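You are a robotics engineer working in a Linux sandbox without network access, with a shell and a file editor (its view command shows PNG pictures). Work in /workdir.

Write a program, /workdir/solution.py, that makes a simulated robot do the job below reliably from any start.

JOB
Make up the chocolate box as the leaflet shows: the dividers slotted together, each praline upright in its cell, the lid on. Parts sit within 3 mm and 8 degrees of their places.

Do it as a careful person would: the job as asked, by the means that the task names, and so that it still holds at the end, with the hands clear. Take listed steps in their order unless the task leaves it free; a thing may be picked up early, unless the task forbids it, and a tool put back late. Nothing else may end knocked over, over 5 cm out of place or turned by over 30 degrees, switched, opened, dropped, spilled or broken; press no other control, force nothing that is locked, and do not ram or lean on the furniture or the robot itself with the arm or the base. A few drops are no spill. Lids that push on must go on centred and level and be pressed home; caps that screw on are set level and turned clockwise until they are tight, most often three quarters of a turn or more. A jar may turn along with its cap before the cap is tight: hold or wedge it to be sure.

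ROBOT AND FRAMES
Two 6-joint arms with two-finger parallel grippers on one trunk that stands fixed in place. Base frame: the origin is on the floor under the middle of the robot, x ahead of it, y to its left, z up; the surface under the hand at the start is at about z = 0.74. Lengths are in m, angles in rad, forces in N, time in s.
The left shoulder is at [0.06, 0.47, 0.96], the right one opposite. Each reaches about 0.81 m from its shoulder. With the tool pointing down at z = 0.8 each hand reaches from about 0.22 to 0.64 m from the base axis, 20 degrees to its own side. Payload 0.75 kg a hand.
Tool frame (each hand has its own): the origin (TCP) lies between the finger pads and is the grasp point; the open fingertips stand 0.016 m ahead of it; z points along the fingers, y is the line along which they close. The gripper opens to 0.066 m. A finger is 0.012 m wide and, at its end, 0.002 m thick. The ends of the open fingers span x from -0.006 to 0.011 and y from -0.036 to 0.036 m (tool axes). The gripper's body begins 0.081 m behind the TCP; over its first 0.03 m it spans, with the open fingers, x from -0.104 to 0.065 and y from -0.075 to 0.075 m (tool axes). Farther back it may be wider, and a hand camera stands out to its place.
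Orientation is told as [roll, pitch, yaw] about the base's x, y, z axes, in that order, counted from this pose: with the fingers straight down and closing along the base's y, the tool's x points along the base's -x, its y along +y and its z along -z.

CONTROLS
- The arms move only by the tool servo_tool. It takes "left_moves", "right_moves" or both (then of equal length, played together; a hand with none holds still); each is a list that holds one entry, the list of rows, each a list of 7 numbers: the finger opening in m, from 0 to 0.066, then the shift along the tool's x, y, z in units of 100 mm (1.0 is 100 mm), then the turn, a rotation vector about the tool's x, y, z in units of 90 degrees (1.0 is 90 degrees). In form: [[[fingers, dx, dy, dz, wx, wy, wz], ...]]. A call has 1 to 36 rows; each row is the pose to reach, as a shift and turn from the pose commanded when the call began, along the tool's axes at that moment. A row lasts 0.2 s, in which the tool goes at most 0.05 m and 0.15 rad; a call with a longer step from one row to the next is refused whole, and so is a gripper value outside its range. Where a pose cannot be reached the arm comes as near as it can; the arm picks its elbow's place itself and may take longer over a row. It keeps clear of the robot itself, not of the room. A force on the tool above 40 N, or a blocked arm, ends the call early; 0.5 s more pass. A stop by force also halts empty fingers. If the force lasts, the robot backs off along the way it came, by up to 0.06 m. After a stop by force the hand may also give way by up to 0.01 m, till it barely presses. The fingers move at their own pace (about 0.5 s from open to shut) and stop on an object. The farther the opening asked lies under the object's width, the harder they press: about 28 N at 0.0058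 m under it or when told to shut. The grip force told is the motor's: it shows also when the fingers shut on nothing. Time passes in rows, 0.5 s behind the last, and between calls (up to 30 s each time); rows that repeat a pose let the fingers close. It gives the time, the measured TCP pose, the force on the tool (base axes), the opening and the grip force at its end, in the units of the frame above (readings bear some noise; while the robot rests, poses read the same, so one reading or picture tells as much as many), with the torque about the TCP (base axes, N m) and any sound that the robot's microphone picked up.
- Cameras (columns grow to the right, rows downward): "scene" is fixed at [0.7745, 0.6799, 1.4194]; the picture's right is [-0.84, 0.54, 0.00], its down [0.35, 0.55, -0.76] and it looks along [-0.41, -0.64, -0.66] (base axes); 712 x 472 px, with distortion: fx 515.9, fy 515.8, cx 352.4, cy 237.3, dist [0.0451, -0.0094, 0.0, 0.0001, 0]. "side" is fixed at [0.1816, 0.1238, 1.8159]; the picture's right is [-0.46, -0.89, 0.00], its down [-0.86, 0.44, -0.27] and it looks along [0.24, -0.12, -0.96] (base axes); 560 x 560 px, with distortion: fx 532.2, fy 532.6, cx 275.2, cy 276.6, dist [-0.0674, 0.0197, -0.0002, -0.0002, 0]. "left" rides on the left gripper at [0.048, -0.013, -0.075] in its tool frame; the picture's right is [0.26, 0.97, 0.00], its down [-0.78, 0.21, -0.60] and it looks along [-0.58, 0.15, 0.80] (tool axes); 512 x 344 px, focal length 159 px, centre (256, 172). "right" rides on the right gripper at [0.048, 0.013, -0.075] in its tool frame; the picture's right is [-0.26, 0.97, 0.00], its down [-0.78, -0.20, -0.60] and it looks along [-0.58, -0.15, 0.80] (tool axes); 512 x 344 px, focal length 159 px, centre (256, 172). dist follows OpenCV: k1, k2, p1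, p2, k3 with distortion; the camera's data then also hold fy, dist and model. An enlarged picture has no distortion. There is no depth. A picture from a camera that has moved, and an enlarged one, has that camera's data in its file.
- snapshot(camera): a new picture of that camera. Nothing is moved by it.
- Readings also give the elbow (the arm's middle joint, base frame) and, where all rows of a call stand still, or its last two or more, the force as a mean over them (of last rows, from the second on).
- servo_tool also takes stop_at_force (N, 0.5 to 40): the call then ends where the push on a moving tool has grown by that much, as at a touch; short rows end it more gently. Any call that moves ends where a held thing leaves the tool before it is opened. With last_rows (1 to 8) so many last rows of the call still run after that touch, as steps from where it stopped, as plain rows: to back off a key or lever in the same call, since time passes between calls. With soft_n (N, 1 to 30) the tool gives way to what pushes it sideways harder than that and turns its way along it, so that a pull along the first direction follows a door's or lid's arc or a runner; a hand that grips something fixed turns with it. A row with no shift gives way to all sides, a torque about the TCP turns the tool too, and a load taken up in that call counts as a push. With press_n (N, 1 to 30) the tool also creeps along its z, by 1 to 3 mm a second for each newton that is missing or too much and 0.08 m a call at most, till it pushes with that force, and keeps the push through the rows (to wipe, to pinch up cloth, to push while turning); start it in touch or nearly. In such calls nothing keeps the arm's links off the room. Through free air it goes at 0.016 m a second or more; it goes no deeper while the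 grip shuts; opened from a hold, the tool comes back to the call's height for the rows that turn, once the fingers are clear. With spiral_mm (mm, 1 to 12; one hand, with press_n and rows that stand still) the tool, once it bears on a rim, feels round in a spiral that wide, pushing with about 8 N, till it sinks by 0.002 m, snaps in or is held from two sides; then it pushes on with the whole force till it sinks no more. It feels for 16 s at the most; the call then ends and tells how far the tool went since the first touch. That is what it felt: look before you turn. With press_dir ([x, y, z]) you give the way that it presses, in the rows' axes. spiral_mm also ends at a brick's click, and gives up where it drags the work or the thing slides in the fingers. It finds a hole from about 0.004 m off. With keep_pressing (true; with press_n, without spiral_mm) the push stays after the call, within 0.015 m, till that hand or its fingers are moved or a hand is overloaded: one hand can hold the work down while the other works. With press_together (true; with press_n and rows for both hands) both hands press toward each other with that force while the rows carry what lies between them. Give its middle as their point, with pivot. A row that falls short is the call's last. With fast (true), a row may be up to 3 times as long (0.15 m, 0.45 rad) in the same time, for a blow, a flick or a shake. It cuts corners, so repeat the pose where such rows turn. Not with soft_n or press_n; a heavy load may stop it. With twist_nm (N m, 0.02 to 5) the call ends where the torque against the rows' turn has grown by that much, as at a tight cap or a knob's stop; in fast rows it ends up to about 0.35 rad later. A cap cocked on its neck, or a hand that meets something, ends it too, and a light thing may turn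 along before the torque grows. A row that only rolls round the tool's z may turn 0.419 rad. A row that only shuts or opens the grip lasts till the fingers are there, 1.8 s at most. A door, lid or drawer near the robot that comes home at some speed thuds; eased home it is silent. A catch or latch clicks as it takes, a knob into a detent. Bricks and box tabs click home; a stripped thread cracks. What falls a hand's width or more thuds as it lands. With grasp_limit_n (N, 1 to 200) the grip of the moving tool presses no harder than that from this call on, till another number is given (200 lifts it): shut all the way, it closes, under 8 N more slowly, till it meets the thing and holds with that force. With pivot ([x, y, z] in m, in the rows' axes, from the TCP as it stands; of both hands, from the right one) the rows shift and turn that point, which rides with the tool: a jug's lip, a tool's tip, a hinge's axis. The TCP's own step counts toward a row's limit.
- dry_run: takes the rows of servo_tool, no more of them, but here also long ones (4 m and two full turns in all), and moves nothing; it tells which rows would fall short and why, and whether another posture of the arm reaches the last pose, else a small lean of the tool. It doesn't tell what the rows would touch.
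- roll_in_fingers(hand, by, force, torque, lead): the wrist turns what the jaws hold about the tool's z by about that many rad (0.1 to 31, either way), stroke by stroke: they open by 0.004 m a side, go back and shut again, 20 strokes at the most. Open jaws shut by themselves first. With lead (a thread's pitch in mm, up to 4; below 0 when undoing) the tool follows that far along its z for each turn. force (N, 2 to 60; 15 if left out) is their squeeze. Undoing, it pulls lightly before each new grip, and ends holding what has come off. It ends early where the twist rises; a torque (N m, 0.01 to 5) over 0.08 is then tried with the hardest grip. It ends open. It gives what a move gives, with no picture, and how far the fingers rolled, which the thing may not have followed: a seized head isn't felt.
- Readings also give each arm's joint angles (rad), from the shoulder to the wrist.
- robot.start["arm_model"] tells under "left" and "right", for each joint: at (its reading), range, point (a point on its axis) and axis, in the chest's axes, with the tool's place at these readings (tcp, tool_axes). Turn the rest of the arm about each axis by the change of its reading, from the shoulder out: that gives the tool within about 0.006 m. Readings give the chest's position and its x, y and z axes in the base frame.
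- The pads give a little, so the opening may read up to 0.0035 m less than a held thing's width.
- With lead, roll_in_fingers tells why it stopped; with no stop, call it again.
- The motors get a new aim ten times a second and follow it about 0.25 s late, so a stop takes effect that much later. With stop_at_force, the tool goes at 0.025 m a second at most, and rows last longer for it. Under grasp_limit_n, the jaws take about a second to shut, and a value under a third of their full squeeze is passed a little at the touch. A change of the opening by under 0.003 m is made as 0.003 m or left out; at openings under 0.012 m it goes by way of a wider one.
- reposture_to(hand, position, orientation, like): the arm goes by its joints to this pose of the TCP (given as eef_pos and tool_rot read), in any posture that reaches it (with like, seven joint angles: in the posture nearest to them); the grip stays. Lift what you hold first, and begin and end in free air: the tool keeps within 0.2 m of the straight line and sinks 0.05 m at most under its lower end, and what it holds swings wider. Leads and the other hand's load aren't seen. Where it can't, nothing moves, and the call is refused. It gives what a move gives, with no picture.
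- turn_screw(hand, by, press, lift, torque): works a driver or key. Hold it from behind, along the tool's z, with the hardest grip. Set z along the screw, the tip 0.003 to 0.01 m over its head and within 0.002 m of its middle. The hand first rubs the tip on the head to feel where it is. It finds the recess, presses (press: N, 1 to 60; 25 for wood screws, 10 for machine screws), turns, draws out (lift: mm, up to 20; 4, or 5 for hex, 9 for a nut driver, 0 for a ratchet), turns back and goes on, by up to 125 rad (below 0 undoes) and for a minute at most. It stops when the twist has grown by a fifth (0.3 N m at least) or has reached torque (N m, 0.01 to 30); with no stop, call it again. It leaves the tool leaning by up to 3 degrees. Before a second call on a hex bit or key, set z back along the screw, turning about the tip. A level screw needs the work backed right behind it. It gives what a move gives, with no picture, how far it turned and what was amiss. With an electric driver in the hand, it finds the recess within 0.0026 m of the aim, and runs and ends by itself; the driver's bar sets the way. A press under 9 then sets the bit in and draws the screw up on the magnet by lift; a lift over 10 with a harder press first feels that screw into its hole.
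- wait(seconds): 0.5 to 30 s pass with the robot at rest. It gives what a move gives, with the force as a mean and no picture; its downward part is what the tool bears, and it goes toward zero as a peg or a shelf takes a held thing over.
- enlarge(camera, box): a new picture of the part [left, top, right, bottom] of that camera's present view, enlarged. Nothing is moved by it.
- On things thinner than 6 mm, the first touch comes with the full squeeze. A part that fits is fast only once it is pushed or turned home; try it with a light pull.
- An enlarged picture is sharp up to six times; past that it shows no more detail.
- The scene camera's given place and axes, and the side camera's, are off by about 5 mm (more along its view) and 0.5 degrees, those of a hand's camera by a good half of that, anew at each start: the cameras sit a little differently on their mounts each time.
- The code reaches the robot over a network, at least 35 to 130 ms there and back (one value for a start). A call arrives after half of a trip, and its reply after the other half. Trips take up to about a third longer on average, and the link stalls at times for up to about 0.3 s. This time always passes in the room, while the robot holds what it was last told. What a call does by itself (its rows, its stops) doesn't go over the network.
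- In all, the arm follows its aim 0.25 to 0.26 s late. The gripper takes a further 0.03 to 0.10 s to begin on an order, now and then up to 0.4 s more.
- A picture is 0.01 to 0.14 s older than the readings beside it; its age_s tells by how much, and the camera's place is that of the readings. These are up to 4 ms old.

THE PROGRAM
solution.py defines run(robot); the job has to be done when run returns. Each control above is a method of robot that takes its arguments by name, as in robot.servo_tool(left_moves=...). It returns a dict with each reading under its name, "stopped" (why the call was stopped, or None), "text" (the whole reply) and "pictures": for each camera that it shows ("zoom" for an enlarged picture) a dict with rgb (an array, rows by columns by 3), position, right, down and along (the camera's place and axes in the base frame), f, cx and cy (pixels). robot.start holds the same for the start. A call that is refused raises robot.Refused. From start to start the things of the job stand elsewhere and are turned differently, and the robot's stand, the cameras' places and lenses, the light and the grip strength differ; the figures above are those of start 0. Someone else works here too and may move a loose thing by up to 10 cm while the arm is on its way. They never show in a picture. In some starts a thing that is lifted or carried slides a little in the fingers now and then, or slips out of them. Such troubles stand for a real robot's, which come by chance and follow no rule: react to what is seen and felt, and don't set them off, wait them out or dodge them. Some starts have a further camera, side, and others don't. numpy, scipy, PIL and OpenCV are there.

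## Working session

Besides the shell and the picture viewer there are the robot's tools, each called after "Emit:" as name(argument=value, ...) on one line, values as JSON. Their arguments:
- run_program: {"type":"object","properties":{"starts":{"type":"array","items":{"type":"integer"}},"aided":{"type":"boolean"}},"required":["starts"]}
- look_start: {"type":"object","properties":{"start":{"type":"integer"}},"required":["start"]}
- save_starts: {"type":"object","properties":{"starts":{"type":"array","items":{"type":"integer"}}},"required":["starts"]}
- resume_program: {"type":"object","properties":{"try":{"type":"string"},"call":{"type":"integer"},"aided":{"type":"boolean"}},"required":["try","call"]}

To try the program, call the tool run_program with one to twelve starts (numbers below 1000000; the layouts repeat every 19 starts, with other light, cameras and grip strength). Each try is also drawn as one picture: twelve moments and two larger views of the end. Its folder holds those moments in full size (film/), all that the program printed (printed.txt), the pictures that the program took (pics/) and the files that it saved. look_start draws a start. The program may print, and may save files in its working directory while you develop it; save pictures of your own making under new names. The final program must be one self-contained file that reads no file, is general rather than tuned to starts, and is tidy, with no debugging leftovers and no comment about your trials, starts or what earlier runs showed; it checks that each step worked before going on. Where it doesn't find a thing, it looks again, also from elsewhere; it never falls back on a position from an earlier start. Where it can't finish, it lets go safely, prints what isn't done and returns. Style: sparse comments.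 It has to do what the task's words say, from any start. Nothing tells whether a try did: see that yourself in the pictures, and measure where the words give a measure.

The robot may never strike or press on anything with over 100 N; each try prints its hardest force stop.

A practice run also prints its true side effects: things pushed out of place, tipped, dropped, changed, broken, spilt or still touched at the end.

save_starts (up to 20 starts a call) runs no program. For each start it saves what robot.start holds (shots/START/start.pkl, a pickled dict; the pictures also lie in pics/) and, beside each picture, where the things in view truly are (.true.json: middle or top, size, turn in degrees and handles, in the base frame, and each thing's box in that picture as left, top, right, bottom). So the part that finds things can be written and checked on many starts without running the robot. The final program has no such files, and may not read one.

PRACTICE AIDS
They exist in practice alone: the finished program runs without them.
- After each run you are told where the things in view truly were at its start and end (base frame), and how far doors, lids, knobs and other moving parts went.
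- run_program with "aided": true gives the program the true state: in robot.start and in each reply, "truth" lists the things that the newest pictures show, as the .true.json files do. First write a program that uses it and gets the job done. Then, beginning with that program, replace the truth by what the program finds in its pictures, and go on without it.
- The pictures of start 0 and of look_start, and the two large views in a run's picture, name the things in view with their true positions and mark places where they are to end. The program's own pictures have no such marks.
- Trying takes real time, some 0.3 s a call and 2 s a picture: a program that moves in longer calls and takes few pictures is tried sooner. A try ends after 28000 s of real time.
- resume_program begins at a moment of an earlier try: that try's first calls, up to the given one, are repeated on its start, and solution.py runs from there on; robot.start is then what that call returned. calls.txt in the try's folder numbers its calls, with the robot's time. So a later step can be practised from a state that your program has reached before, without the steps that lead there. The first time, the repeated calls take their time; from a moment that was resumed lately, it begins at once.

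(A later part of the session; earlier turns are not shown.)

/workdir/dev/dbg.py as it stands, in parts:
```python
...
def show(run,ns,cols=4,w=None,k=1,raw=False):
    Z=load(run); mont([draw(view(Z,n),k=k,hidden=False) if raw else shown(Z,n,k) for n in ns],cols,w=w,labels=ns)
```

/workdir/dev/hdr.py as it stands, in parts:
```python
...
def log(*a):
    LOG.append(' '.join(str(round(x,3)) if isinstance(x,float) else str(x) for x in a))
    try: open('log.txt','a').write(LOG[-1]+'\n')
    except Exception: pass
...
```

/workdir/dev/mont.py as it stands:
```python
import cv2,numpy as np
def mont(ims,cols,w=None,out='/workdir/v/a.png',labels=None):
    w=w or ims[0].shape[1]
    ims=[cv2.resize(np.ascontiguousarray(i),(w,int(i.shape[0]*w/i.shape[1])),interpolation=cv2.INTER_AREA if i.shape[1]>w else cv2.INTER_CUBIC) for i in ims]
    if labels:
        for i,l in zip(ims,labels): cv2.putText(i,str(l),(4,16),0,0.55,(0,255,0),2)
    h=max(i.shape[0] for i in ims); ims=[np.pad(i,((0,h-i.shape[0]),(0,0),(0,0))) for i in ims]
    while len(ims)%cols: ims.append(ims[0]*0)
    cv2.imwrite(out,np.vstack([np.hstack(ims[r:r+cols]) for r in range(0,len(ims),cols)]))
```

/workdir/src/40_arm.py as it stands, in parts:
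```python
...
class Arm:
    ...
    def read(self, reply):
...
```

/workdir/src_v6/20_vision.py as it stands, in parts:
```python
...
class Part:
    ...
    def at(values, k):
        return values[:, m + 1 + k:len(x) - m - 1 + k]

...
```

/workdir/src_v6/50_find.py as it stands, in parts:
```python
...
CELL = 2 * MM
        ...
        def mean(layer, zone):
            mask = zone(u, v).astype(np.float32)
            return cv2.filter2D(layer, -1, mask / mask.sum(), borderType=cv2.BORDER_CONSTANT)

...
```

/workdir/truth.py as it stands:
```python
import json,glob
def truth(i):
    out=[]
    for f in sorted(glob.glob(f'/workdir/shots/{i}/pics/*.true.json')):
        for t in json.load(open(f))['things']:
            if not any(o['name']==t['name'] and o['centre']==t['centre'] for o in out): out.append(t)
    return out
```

```bash
cd /workdir/dev; cat > n1.py <<'E'
import sys,glob,re,numpy as np
np.set_printoptions(precision=1,suppress=True,linewidth=200)
num=lambda l:[float(x) for x in re.findall(r'-?\d+\.?\d*(?:e-?\d+)?',l)]
E=[];N=[]
for d in sorted(glob.glob(f'/workdir/runs/{sys.argv[1]}_*')):
    L=open(d+'/log.txt').read().splitlines(); last={}; rounds=0; at=[]
    for l in L:
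        if l.startswith(' CELL'):
            v=num(l); key=tuple(v[3:5]); seen=np.array(v[5:7]); true=np.array(v[10:12]) if 'TRUE' in l else seen*np.nan; tilt=v[12] if 'TRUE' in l else 0
            E.append([v[0],*(seen-true),v[8],np.hypot(*true)])
            if key in last and 'n' in last[key]:
                n=last[key]['n']; N.append([n[0],np.hypot(*last[key]['true']),np.hypot(*true),np.hypot(*seen)])
                print(d[-3:],'c',int(n[0]),key,'true',last[key]['true'],'seen',last[key]['seen'],'->',true,seen,'tilt',tilt,'yaw',n[6],'h',n[7],'gap',n[8:11],'hand',np.array(n[11:13]),'dz',np.array(last[key]['at']),'shorts',v[13:], '<<<' if np.hypot(*true)>2.2 else '')
            last[key]=dict(true=true,seen=seen,share=v[8])
        if l.startswith('  nudge at'): at.append(num(l)[5])
        if l.startswith('  NUDGE'):
            v=num(l); last[tuple(v[1:3])].update(n=v,at=at); at=[]
    print(d[-3:],'END',np.array([np.hypot(*x['true']) for x in last.values()]),np.array([x['share'] for x in last.values()])*10,'rounds',sum(l.startswith(' CELL') for l in L)//8,'squared',sum('squared' in l for l in L))
E=np.array(E);N=np.array(N)
np.set_printoptions(precision=2)
for c in (1,2,3,4):
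    e=E[(E[:,0]==c)]; g=e[e[:,3]>.4]; print(c,len(e),len(g),'sd',g[:,1:3].std(0),'max',np.abs(g[:,1:3]).max(0),'share',np.percentile(e[:,3],[0,5,50]),'| nudges',N[N[:,0]==c,1:].mean(0) if len(N) else '')
E
python3 n1.py 030 | cut -c1-210
```

```text
100 c 1 (60.0, -20.0) true [2.1 1.3] seen [2.7 1.4] -> [0.1 0.2] [0.8 0. ] tilt 0.0 yaw 45.0 h 8.0 gap [20.5, 16.1, 0.0] hand [-0.2 -0.2] dz [-0.2  0.1  0.4] shorts [0.0, 0.0, 0.0] 
100 c 2 (20.0, -20.0) true [-3.9  2.1] seen [-3.3  1.4] -> [-1.9  1.1] [-1.8  1.5] tilt 0.0 yaw 180.0 h 8.8 gap [25.3, 21.1, 0.1] hand [-0.3 -0.2] dz [0.4 0.7 0. ] shorts [0.0, 0.0, 0.0] 
100 c 3 (-20.0, -20.0) true [-3.9 -2.1] seen [-4.  -2.8] -> [-0.9 -0.1] [-0.9 -0.6] tilt 0.0 yaw -135.0 h 7.6 gap [19.3, 15.1, 0.1] hand [0.1 0.1] dz [-0.7 -0.5  0.1] shorts [0.0, 0.0, 0.0] 
100 c 4 (-60.0, -20.0) true [2.1 2.8] seen [1.7 2.3] -> [-0.9 -0.2] [-0.9  0.4] tilt 0.0 yaw 45.0 h 6.8 gap [25.3, 21.1, 0.2] hand [-0.1  0.1] dz [-0.1  0.1  0.7] shorts [0.0, 0.0, 0.0] 
100 c 3 (60.0, 20.0) true [-0.1  3.2] seen [0.5 2.4] -> [-1.1  1.2] [-0.8  1.1] tilt 0.0 yaw 90.0 h 6.4 gap [21.6, 18.0, 0.4] hand [-0.5  0.5] dz [ 0.1 -0.2  0.2] shorts [0.0, 0.0, 0.0] 
100 c 4 (20.0, 20.0) true [ 2.9 -0.9] seen [ 2.9 -1.5] -> [0.9 0.1] [ 1.6 -0.2] tilt 0.0 yaw -45.0 h 7.6 gap [23.9, 21.1, 0.1] hand [-0.4  0.2] dz [ 0.1 -0.1  0.2] shorts [0.0, 0.0, 0.0] 
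100 c 2 (-20.0, 20.0) true [-3.1 -1.1] seen [-3.6 -1.3] -> [-3.1 -1.1] [-2.8 -1.2] tilt 0.0 yaw -180.0 h 8.8 gap [25.3, 20.2, 0.3] hand [-0.5  0. ] dz [-0.  -0.5  0.5] shorts [0.0, 0.0, 0.0] <<<
100 c 1 (-60.0, 20.0) true [-1.1  3.8] seen [-1.1  3.9] -> [-2.1 -2.2] [-1.7 -2.6] tilt 0.0 yaw 90.0 h 8.0 gap [20.5, 16.1, 0.1] hand [-2.3  0.7] dz [-0.6 -0.   0. ] shorts [0.0, 0.0, 0.0] <<<
100 c 2 (20.0, -20.0) true [-1.9  1.1] seen [-1.8  1.5] -> [-0.9  0.1] [-0.6  0. ] tilt 0.0 yaw 135.0 h 8.0 gap [25.9, 20.2, 0.4] hand [-0.4 -0.6] dz [ 0.1  0.3 -0. ] shorts [0.0, 0.0, 0.0] 
100 c 2 (-20.0, 20.0) true [-3.1 -1.1] seen [-2.8 -1.2] -> [-1.1 -0.1] [-1.   0.3] tilt 0.0 yaw -135.0 h 8.4 gap [25.6, 19.7, 0.1] hand [-0.4  0.1] dz [-0.1 -0.2 -0.6] shorts [0.0, 0.0, 0.0] 
100 c 1 (-60.0, 20.0) true [-2.1 -2.2] seen [-1.7 -2.6] -> [-0.1 -1.2] [-0.3 -1.6] tilt 0.0 yaw -135.0 h 7.6 gap [21.7, 18.7, 0.0] hand [-1.1  0.5] dz [-0.  -0.1 -0.6] shorts [0.0, 0.0, 0.0] 
100 END [0.2 0.9 0.9 0.9 1.6 0.9 1.1 1.2] [6.2 5.2 6.  5.7 5.2 4.6 5.4 7.3] rounds 3 squared 0
101 c 1 (60.0, -20.0) true [2.3 1.2] seen [2.9 1.6] -> [ 1.1 -0.7] [0.6 0.8] tilt 0.0 yaw 45.0 h 8.0 gap [20.5, 16.7, 0.1] hand [-0.   1.2] dz [ 0.  -0.1  0.8] shorts [1.0, 0.0, 1.0] 
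101 c 2 (20.0, -20.0) true [-3.3 -0.3] seen [-3.3 -0.5] -> [-0.5 -1. ] [ 0.3 -0.2] tilt 0.0 yaw -180.0 h 8.8 gap [25.3, 21.1, 1.1] hand [ 0.1 -0.5] dz [-0.5 -0.4  0.1] shorts [1.0, 0.0, 1.0] 
101 c 4 (-60.0, -20.0) true [-3.5 -0.3] seen [-3.7 -1.7] -> [0.2 3.1] [0.2 1.7] tilt 0.0 yaw -135.0 h 8.0 gap [22.2, 18.1, 0.0] hand [ 1.4 -0.2] dz [-0.3 -0.5  0.6] shorts [1.0, 0.0, 1.0] <<<
101 c 3 (60.0, 20.0) true [-2.3  0.3] seen [-2.3  1.9] -> [-0.4 -0.9] [-1.1  0.8] tilt 0.0 yaw 135.0 h 6.8 gap [21.1, 16.3, 1.2] hand [0.3 0.6] dz [ 0.   0.8 -0.3] shorts [1.0, 0.0, 1.0] 
101 c 2 (-20.0, 20.0) true [-0.1  4.1] seen [-0.8  3.3] -> [1.9 0.7] [1.5 0.7] tilt 0.0 yaw 90.0 h 8.8 gap [25.3, 22.4, 0.0] hand [ 0.1 -0.6] dz [-0.1  0.7  0.5] shorts [1.0, 0.0, 1.0] 
101 c 1 (-60.0, 20.0) true [1.3 4.4] seen [1.1 3.8] -> [ 1.6 -0. ] [ 1.6 -0.8] tilt 0.0 yaw 90.0 h 8.0 gap [20.5, 14.1, 1.5] hand [-0.7  0.6] dz [ 0.7 -0.2 -0.1] shorts [1.0, 0.0, 1.0] 
101 END [1.3 1.1 2.6 3.1 1.  3.1 2.  1.6] [6.5 5.3 4.9 5.3 6.7 4.  4.9 7.3] rounds 2 squared 0
102 c 1 (-60.0, 20.0) true [-1.3 -2.7] seen [-1.2 -2.7] -> [-1.2 -2.4] [-1.1 -3. ] tilt 0.0 yaw -135.0 h 7.2 gap [23.0, 19.8, 0.1] hand [-0.2 -0.6] dz [-1.1  0.2  0.1] shorts [0.0, -1.0, -1.0] <<<
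102 c 3 (20.0, 20.0) true [-1.7 -5.7] seen [-1.1 -5. ] -> [-1.  -0.9] [-1.4  0. ] tilt 0.0 yaw -90.0 h 5.6 gap [22.6, 18.2, 6.1] hand [-0.9 -1.1] dz [-0.4  0.3  0.8] shorts [0.0, -1.0, -1.0] 
102 c 4 (60.0, 20.0) true [0.7 3. ] seen [0.6 3.9] -> [1.  0.5] [0.4 1. ] tilt 0.0 yaw 90.0 h 8.0 gap [22.2, 19.0, 0.0] hand [-0.4 -0.8] dz [ 0.8 -0.2  0.3] shorts [0.0, -1.0, -1.0] 
102 c 3 (-60.0, -20.0) true [-0.7  2.8] seen [-1.6  2.5] -> [1.1 1.9] [0.1 1.7] tilt 0.0 yaw 135.0 h 6.8 gap [21.1, 18.2, 0.1] hand [-0.8 -0.2] dz [-0.   0.   0.1] shorts [0.0, -1.0, -1.0] 
102 c 2 (20.0, -20.0) true [0.8 4.4] seen [0.6 4.1] -> [ 1.  -0.2] [0.7 0.1] tilt 0.0 yaw 90.0 h 8.4 gap [25.6, 19.2, 0.2] hand [0.5 0.5] dz [ 0.4 -0.   0.1] shorts [0.0, -1.0, -1.0] 
102 c 1 (60.0, -20.0) true [-2.2  0.7] seen [-2.4  1.4] -> [-1.4  0.9] [-1.8  0.6] tilt 0.0 yaw 135.0 h 6.8 gap [23.8, 19.5, 0.0] hand [ 0.2 -0. ] dz [-0.1  0.   0.7] shorts [0.0, -1.0, -1.0] 
102 c 1 (-60.0, 20.0) true [-1.2 -2.4] seen [-1.1 -3. ] -> [-0.8 -1. ] [-0.8 -0.7] tilt 0.0 yaw -90.0 h 6.0 gap [24.4, 20.3, 0.0] hand [-0.1  0.4] dz [0.4 0.1 0.1] shorts [0.0, -1.0, -1.0] 
102 c 4 (-20.0, -20.0) true [3.3 1. ] seen [2.6 1.1] -> [2.4 0.5] [1.8 0.6] tilt 0.0 yaw 45.0 h 7.6 gap [23.9, 20.0, 0.1] hand [0.2 0.1] dz [ 0.2  0.6 -0.3] shorts [0.0, -1.0, -1.0] <<<
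102 END [1.3 2.  1.4 1.1 2.2 2.5 1.  1.7] [6.7 5.8 3.9 5.1 5.7 4.  3.5 7.3] rounds 4 squared 0
103 c 1 (60.0, -20.0) true [-3.1  2.6] seen [-3.4  2.3] -> [-2.4  2.3] [-2.6  1.5] tilt 0.0 yaw 135.0 h 7.2 gap [23.0, 18.9, 0.0] hand [0.2 0.8] dz [-0.6  0.5  0.7] shorts [1.0, 0.0, 0.0] <<<
103 c 2 (20.0, -20.0) true [-2.1 -4.3] seen [-1.8 -4. ] -> [ 1.  -1.1] [ 1.5 -1.4] tilt 0.0 yaw -135.0 h 8.8 gap [25.3, 20.5, 1.3] hand [ 0.2 -0.8] dz [ 0.1  0.1 -0.2] shorts [1.0, 0.0, 0.0] 
103 c 3 (-20.0, -20.0) true [1.9 3.4] seen [1.9 2.6] -> [0.4 2.2] [0.7 1.2] tilt 0.0 yaw 45.0 h 5.6 gap [22.6, 19.7, 3.3] hand [0.4 0.8] dz [ 0.6 -0.7  0.2] shorts [1.0, 0.0, 0.0] <<<
103 c 4 (-60.0, -20.0) true [-4.6  1.4] seen [-4.8  1.7] -> [1.5 0.8] [1.5 0.9] tilt 0.0 yaw 180.0 h 8.0 gap [22.2, 18.4, 0.6] hand [-0.3 -0.1] dz [-0.  -0.  -0.5] shorts [1.0, 0.0, 0.0] 
103 c 4 (20.0, 20.0) true [-1.4 -4.3] seen [-0.7 -4.4] -> [-1.1  0.9] [-1.  1.] tilt 0.0 yaw -90.0 h 7.6 gap [23.9, 19.2, 0.1] hand [-0.5 -0.2] dz [-0.6 -0.3 -0. ] shorts [1.0, 0.0, 0.0] 
103 c 2 (-20.0, 20.0) true [2.8 1.2] seen [2.7 0.5] -> [2.6 1. ] [3.4 0.8] tilt 0.0 yaw 0.0 h 8.8 gap [25.3, 21.3, 0.0] hand [-1.6  0.5] dz [-0.1  0.9  0.8] shorts [1.0, 0.0, 0.0] <<<
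103 c 1 (-60.0, 20.0) true [-1.3 -2.9] seen [-0.5 -2.6] -> [-0.8 -0.8] [-0.5 -0.4] tilt 0.0 yaw -90.0 h 6.0 gap [24.4, 19.7, 1.2] hand [ 0.4 -0.7] dz [ 0.8  0.  -0.5] shorts [1.0, 0.0, 0.0] 
103 c 1 (60.0, -20.0) true [-2.4  2.3] seen [-2.6  1.5] -> [-1.2  1.7] [-2.1  1.6] tilt 0.0 yaw 135.0 h 6.8 gap [23.8, 18.6, 0.0] hand [-0.3  0.4] dz [-0.1  0.   0.1] shorts [1.0, 0.0, 0.0] 
103 c 3 (60.0, 20.0) true [-1.3 -3. ] seen [ 0.8 -2.2] -> [-1.9 -0.3] [-1.3  0.4] tilt 0.0 yaw -90.0 h 4.8 gap [23.6, 20.8, 0.0] hand [-1.1  0. ] dz [-0.1  0.6  0.9] shorts [1.0, 0.0, 0.0] 
103 c 2 (-20.0, 20.0) true [2.6 1. ] seen [3.4 0.8] -> [2.2 1.9] [1.7 2. ] tilt 0.0 yaw 0.0 h 8.8 gap [25.3, 20.5, 0.0] hand [-1.2 -0. ] dz [0.2 0.5 0.5] shorts [1.0, 0.0, 0.0] <<<
103 c 1 (60.0, -20.0) true [-1.2  1.7] seen [-2.1  1.6] -> [-0.6  0.9] [-1.6  0.8] tilt 0.0 yaw 135.0 h 6.4 gap [24.1, 20.8, 0.0] hand [0.6 0.7] dz [-0.4  0.4 -0.7] shorts [1.0, 0.0, 0.0] 
103 c 2 (-20.0, 20.0) true [2.2 1.9] seen [1.7 2. ] -> [0.4 0.9] [0.1 0.6] tilt 0.0 yaw 45.0 h 8.8 gap [25.3, 19.7, 0.3] hand [ 0.2 -0.1] dz [-0.3  0.3 -0. ] shorts [1.0, 0.0, 0.0] 
103 END [1.1 2.8 2.6 2.7 1.9 1.3 1.  0.9] [6.8 6.3 4.5 5.4 5.  4.6 5.4 7.7] rounds 4 squared 0
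104 c 2 (20.0, -20.0) true [-1.5 -4.9] seen [-1.7 -4.2] -> [-1.6 -4. ] [-1.6 -4. ] tilt 0.0 yaw -90.0 h 8.8 gap [25.3, 21.1, 0.1] hand [ 0.6 -0.1] dz [-0.4  0.2 -0.1] shorts [0.0, 0.0, 1.0] <<<
104 c 3 (-20.0, -20.0) true [-0.9  0.7] seen [-1.6  1.6] -> [-0.9  0.8] [-1.2  0.1] tilt 0.0 yaw 135.0 h 5.6 gap [22.6, 17.9, 2.9] hand [0.2 0.3] dz [-0.4  0.2 -0.2] shorts [0.0, 0.0, 1.0] 
104 c 4 (-60.0, -20.0) true [ 0.4 -4.6] seen [ 0.1 -3.7] -> [ 0.1 -0.5] [ 0.3 -0.4] tilt 0.0 yaw -90.0 h 8.0 gap [22.2, 18.7, 0.1] hand [ 0.7 -0. ] dz [-0.7 -0.6 -0.5] shorts [0.0, 0.0, 1.0] 
104 c 3 (60.0, 20.0) true [-0.9 -3.4] seen [ 0.1 -2.8] -> [0.9 0.6] [1.2 0.1] tilt 0.0 yaw -90.0 h 4.8 gap [23.6, 19.5, 2.2] hand [-0.2 -0.4] dz [-0.3 -0.1  0.3] shorts [0.0, 0.0, 1.0] 
104 c 4 (20.0, 20.0) true [-1.9 -4.9] seen [-1.8 -3.9] -> [-1.  -2.9] [-0.4 -2.9] tilt 0.0 yaw -135.0 h 6.8 gap [25.3, 22.2, 0.2] hand [ 0.1 -0.1] dz [0.7 0.5 0.4] shorts [0.0, 0.0, 1.0] <<<
104 c 2 (-20.0, 20.0) true [-3.2 -1.3] seen [-3.1 -0.5] -> [-3.2 -0.3] [-3.  -0.4] tilt 0.0 yaw -180.0 h 8.8 gap [25.3, 21.5, 0.0] hand [0.5 0.1] dz [ 0.2 -0.2  0.8] shorts [0.0, 0.0, 1.0] <<<
104 c 1 (-60.0, 20.0) true [2.6 1.6] seen [2.7 2.2] -> [ 0.8 -0.4] [1.  0.1] tilt 0.0 yaw 45.0 h 7.6 gap [21.7, 18.3, 0.1] hand [-0.5 -0.1] dz [0.5 0.4 0.2] shorts [0.0, 0.0, 1.0] 
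104 c 2 (20.0, -20.0) true [-1.6 -4. ] seen [-1.6 -4. ] -> [-1.4 -3.9] [-1.2 -3.6] tilt 0.0 yaw -90.0 h 8.8 gap [25.3, 21.5, 0.0] hand [-0.2 -0.2] dz [-0.2  0.6  0.4] shorts [0.0, 0.0, 0.0] <<<
104 c 4 (20.0, 20.0) true [-1.  -2.9] seen [-0.4 -2.9] -> [-1.1 -1.8] [-0.4 -1. ] tilt 0.0 yaw -90.0 h 6.8 gap [25.3, 21.5, 0.1] hand [ 0.2 -0.6] dz [ 0.3  0.3 -0.4] shorts [0.0, 0.0, 0.0] 
104 c 2 (-20.0, 20.0) true [-3.2 -0.3] seen [-3.  -0.4] -> [-3.3 -0.4] [-2.9 -0.4] tilt 0.0 yaw -180.0 h 8.8 gap [25.3, 21.5, 0.2] hand [-1.1  0.2] dz [ 0.5  0.1 -0.2] shorts [0.0, 0.0, 0.0] <<<
104 c 2 (20.0, -20.0) true [-1.4 -3.9] seen [-1.2 -3.6] -> [-0.3 -3.7] [-1.2 -3.6] tilt 0.0 yaw -90.0 h 8.8 gap [25.3, 21.8, 0.1] hand [ 0.4 -0. ] dz [-0.4  0.7  0.2] shorts [0.0, 0.0, 0.0] <<<
104 c 2 (-20.0, 20.0) true [-3.3 -0.4] seen [-2.9 -0.4] -> [-1.4 -0.4] [-1.2  0. ] tilt 0.0 yaw -180.0 h 8.8 gap [25.3, 21.8, 0.1] hand [-0.6  0. ] dz [0.1 0.  0.3] shorts [0.0, 0.0, 0.0] 
104 END [2.5 3.7 0.9 1.1 1.8 0.7 1.5 1.5] [5.4 6.6 4.3 6.8 5.4 5.5 6.6 6.8] rounds 4 squared 0
105 c 1 (-60.0, 20.0) true [-3.  -3.1] seen [-3.2 -3.3] -> [-1.  -1.1] [-1.  -1.4] tilt 0.0 yaw -135.0 h 8.0 gap [20.5, 16.8, 0.2] hand [ 0.7 -0.4] dz [ 0.  -0.4  0.4] shorts [0.0, 0.0, 0.0] 
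105 c 2 (-20.0, 20.0) true [ 2. -3.] seen [ 1.9 -2.8] -> [-0. -1.] [-0.1 -1.1] tilt 0.0 yaw -45.0 h 8.0 gap [25.9, 19.2, 1.2] hand [ 0.2 -0. ] dz [ 0.5 -0.   0.5] shorts [0.0, 0.0, 0.0] 
105 c 3 (20.0, 20.0) true [2. 1.] seen [2.7 1.7] -> [ 1. -1.] [ 0.8 -0.9] tilt 0.0 yaw 45.0 h 6.8 gap [21.1, 17.3, 0.0] hand [0.3 0.8] dz [-0.1 -0.1 -0.1] shorts [0.0, 0.0, 0.0] 
105 c 4 (60.0, 20.0) true [1.9 3.1] seen [2.5 3.4] -> [-0.   1.1] [-0.3  0.8] tilt 0.0 yaw 45.0 h 8.0 gap [22.2, 17.3, 0.1] hand [-0.3  0.8] dz [-0.2 -0.6  0.5] shorts [0.0, 0.0, 0.0] 
105 c 3 (-60.0, -20.0) true [ 2.1 -3.1] seen [ 2.3 -3.1] -> [ 0.  -1.1] [-0.5 -1.6] tilt 0.0 yaw -45.0 h 7.6 gap [19.3, 14.2, 0.0] hand [-0.1 -0.2] dz [-0.5 -0.3  0.5] shorts [0.0, 0.0, 0.0] 
105 c 4 (-20.0, -20.0) true [ 0. -2.] seen [-0.1 -2.7] -> [ 0. -1.] [-0. -2.] tilt 0.0 yaw -90.0 h 8.0 gap [22.2, 18.2, 0.0] hand [1.4 0. ] dz [-0.3  0.7  0.6] shorts [0.0, 0.0, 0.0] 
105 c 1 (60.0, -20.0) true [-2.   2.1] seen [-2.1  1.9] -> [-1.   1.1] [-0.8  1. ] tilt 0.0 yaw 135.0 h 6.4 gap [24.1, 19.4, 0.0] hand [1.6 1.2] dz [-0.8  0.1  0.4] shorts [0.0, 0.0, 0.0] 
105 END [1.5 1.  1.4 1.1 1.1 1.  2.2 1.5] [6.3 5.5 4.5 6.3 4.2 5.2 5.5 7.6] rounds 2 squared 0
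106 c 1 (-60.0, 20.0) true [0.2 6.1] seen [0.2 5.7] -> [-0.3  1.1] [0.4 0.6] tilt 0.0 yaw 90.0 h 8.8 gap [17.9, 11.7, 1.5] hand [1.2 1. ] dz [-0.3 -0.4 -0.6] shorts [0.0, 0.0, 0.0] 
106 c 2 (-20.0, 20.0) true [ 2.6 -2.4] seen [ 2.1 -2.4] -> [ 1.2 -2.1] [ 1.3 -1.7] tilt 0.0 yaw -45.0 h 8.0 gap [25.9, 22.6, 0.1] hand [0.2 0.3] dz [ 0.7 -0.1  0.5] shorts [0.0, 0.0, 0.0] <<<
106 c 4 (60.0, 20.0) true [-0.4  5. ] seen [-0.6  4.5] -> [-0.6  1.4] [-0.3  1.2] tilt 0.0 yaw 90.0 h 8.0 gap [22.2, 17.7, 0.1] hand [0.2 0.3] dz [0.  0.5 0.4] shorts [0.0, 0.0, 0.0] 
106 c 2 (20.0, -20.0) true [1.9 2.8] seen [2.3 2. ] -> [-1.  -0.1] [-0.4 -0.5] tilt 0.0 yaw 45.0 h 8.0 gap [25.9, 19.5, 0.6] hand [ 0.6 -0.3] dz [-0.4  0.8 -0.1] shorts [0.0, 0.0, 0.0] 
106 c 1 (60.0, -20.0) true [1.3 3. ] seen [1.4 2.3] -> [-0.7  0.6] [-0.3  0.7] tilt 0.0 yaw 45.0 h 7.6 gap [21.7, 18.3, 0.0] hand [-0.5  0.1] dz [0.  0.2 0.4] shorts [0.0, 0.0, 0.0] 
106 c 3 (-60.0, -20.0) true [1.6 2.7] seen [1.3 1.8] -> [-0.4  0.2] [-0.1 -0.9] tilt 0.0 yaw 45.0 h 5.6 gap [22.6, 18.9, 2.7] hand [ 0.2 -0.4] dz [ 0.4 -0.7 -0.4] shorts [0.0, 0.0, 0.0] 
106 END [1.7 1.7 2.4 1.6 0.4 2.5 0.4 1.2] [7.  5.5 5.  6.8 5.6 5.3 6.  6.4] rounds 3 squared 0
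107 c 1 (60.0, -20.0) true [-6.9 -0.8] seen [-6.7 -0.9] -> [ 1.  -1.1] [ 0.2 -1.4] tilt 0.0 yaw -180.0 h 8.4 gap [19.2, 15.0, 0.0] hand [-0.2 -0. ] dz [-0.6  0.1  0.4] shorts [0.0, -1.0, 0.0] 
107 c 3 (-20.0, -20.0) true [-3.9  3.5] seen [-3.2  3. ] -> [1.1 0.8] [0.8 0.3] tilt 0.0 yaw 135.0 h 6.4 gap [21.6, 18.0, 0.1] hand [-0.2  0.1] dz [-0.2  0.4  0.5] shorts [0.0, -1.0, 0.0] 
107 c 4 (-60.0, -20.0) true [0.7 2.3] seen [0.8 2.1] -> [1.2 1.8] [1.4 1.4] tilt 0.0 yaw 90.0 h 6.8 gap [25.3, 21.0, 0.1] hand [-1.1 -0.5] dz [-0.4  0.8  0.7] shorts [0.0, -1.0, 0.0] 
107 c 2 (20.0, -20.0) true [0.9 2.1] seen [0.8 2.1] -> [ 1.  -0.2] [0.9 0.3] tilt 0.0 yaw 90.0 h 8.0 gap [25.9, 21.8, 2.2] hand [-0.4  0.4] dz [ 0.5  0.1 -0.5 -0.8 -0.5 -0.2] shorts [0.0, -1.0, 0.0] 
107 c 4 (20.0, 20.0) true [-2.  -1.3] seen [-1.9 -2. ] -> [-1.1 -0.9] [-1.3 -1.4] tilt 0.0 yaw -135.0 h 6.8 gap [25.3, 21.8, 0.1] hand [-0.4  0.2] dz [ 0.3 -0.7  0.2] shorts [0.0, -1.0, 0.0] 
107 c 2 (-20.0, 20.0) true [0.9 4.7] seen [1.6 4.2] -> [1.4 3.9] [1.7 4.2] tilt 0.0 yaw 90.0 h 8.8 gap [25.3, 21.8, 0.0] hand [-0.  0.] dz [0.1 0.2 0. ] shorts [0.0, -1.0, 0.0] <<<
107 c 1 (-60.0, 20.0) true [ 1.9 -1.9] seen [ 1.5 -2.3] -> [ 1.1 -2.3] [ 1.  -1.9] tilt 0.0 yaw -45.0 h 6.4 gap [24.1, 19.8, 0.1] hand [ 0.4 -0.2] dz [-0.5  0.1 -0.1] shorts [0.0, -1.0, 0.0] <<<
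107 c 2 (-20.0, 20.0) true [1.4 3.9] seen [1.7 4.2] -> [1.2 2.7] [1.9 2.9] tilt 0.0 yaw 90.0 h 8.8 gap [25.3, 19.9, 0.1] hand [-0.2  0.6] dz [1.2 0.8 0.3] shorts [0.0, -1.0, 0.0] <<<
107 c 2 (-20.0, 20.0) true [1.2 2.7] seen [1.9 2.9] -> [-0.   0.8] [0.  1.3] tilt 0.0 yaw 45.0 h 8.8 gap [25.3, 20.0, 0.0] hand [-0.8 -0.3] dz [ 0.5 -0.2  0.2] shorts [0.0, -1.0, 0.0] 
107 END [1.8 0.9 0.7 2.1 0.6 2.3 0.8 2.2] [6.1 6.1 4.5 6.1 5.4 4.9 5.5 7.3] rounds 5 squared 0
1 54 54 sd [0.44 0.45] max [1.02 1.55] share [0.52 0.54 0.68] | nudges [3.5  1.61 1.68]
2 54 52 sd [0.42 0.45] max [0.91 0.87] share [0.35 0.42 0.56] | nudges [3.62 2.22 2.16]
3 54 53 sd [0.61 0.76] max [2.06 1.72] share [0.39 0.42 0.5 ] | nudges [3.46 1.37 1.3 ]
4 54 49 sd [0.44 0.55] max [0.91 1.41] share [0.37 0.4  0.53] | nudges [3.62 1.63 1.52]
```

```bash
cd /workdir/dev; grep " CELL" ../runs/030_start101/log.txt | cut -c1-140; n=$(grep " CELL" ../runs/030_start101/log.txt | tail -1 | awk '{print $3","$4}'); python3 - <<E
from dbg import *
show('030_start101',[$n],1,w=1400,k=3)
E
```

```text
 CELL 1 183 184 [ 60. -20.] [ 2.85  1.62 -0.  ] 0.66 37 ('TRUE', ([2.3, 1.2], 0), [1, 1, 1])
 CELL 2 183 184 [ 20. -20.] [-3.31 -0.54  0.07] 0.52 75 ('TRUE', ([-3.3, -0.3], 0), [1, 1, 1])
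 CELL 3 183 184 [-20. -20.] [ 1.97  0.91 -0.16] 0.5 73 ('TRUE', ([1.6, 2.1], 0), [1, 1, 1])
 CELL 4 183 184 [-60. -20.] [-3.71 -1.67  0.13] 0.5 69 ('TRUE', ([-3.5, -0.3], 0), [1, 1, 1])
 CELL 3 183 184 [60. 20.] [-2.27  1.95 -0.13] 0.65 55 ('TRUE', ([-2.3, 0.3], 0), [1, 1, 1])
 CELL 4 183 184 [20. 20.] [-3.25  0.88 -0.14] 0.4 55 ('TRUE', ([-3.1, 0.5], 0), [1, 1, 1])
 CELL 2 183 184 [-20.  20.] [-0.85  3.31  0.02] 0.44 41 ('TRUE', ([-0.1, 4.1], 0), [1, 1, 1])
 CELL 1 183 184 [-60.  20.] [ 1.08  3.77 -0.17] 0.74 81 ('TRUE', ([1.3, 4.4], 0), [1, 1, 1])
 CELL 1 191 192 [ 60. -20.] [ 0.57  0.85 -0.06] 0.65 40 ('TRUE', ([1.1, -0.7], 0), [1, 0, 1])
 CELL 2 191 192 [ 20. -20.] [ 0.29 -0.22  0.2 ] 0.53 72 ('TRUE', ([-0.5, -1.0], 0), [1, 0, 1])
 CELL 3 191 192 [-20. -20.] [ 1.79  0.9  -0.25] 0.49 73 ('TRUE', ([1.6, 2.1], 0), [1, 0, 1])
 CELL 4 191 192 [-60. -20.] [0.21 1.69 0.21] 0.53 64 ('TRUE', ([0.2, 3.1], 0), [1, 0, 1])
 CELL 3 191 192 [60. 20.] [-1.11  0.82  0.04] 0.67 55 ('TRUE', ([-0.4, -0.9], 0), [1, 0, 1])
 CELL 4 191 192 [20. 20.] [-3.32  0.94 -0.13] 0.4 57 ('TRUE', ([-3.1, 0.5], 0), [1, 0, 1])
 CELL 2 191 192 [-20.  20.] [1.51 0.69 0.01] 0.49 44 ('TRUE', ([1.9, 0.7], 0), [1, 0, 1])
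 CELL 1 191 192 [-60.  20.] [ 1.59 -0.82 -0.16] 0.73 93 ('TRUE', ([1.6, -0.0], 0), [1, 0, 1])
```

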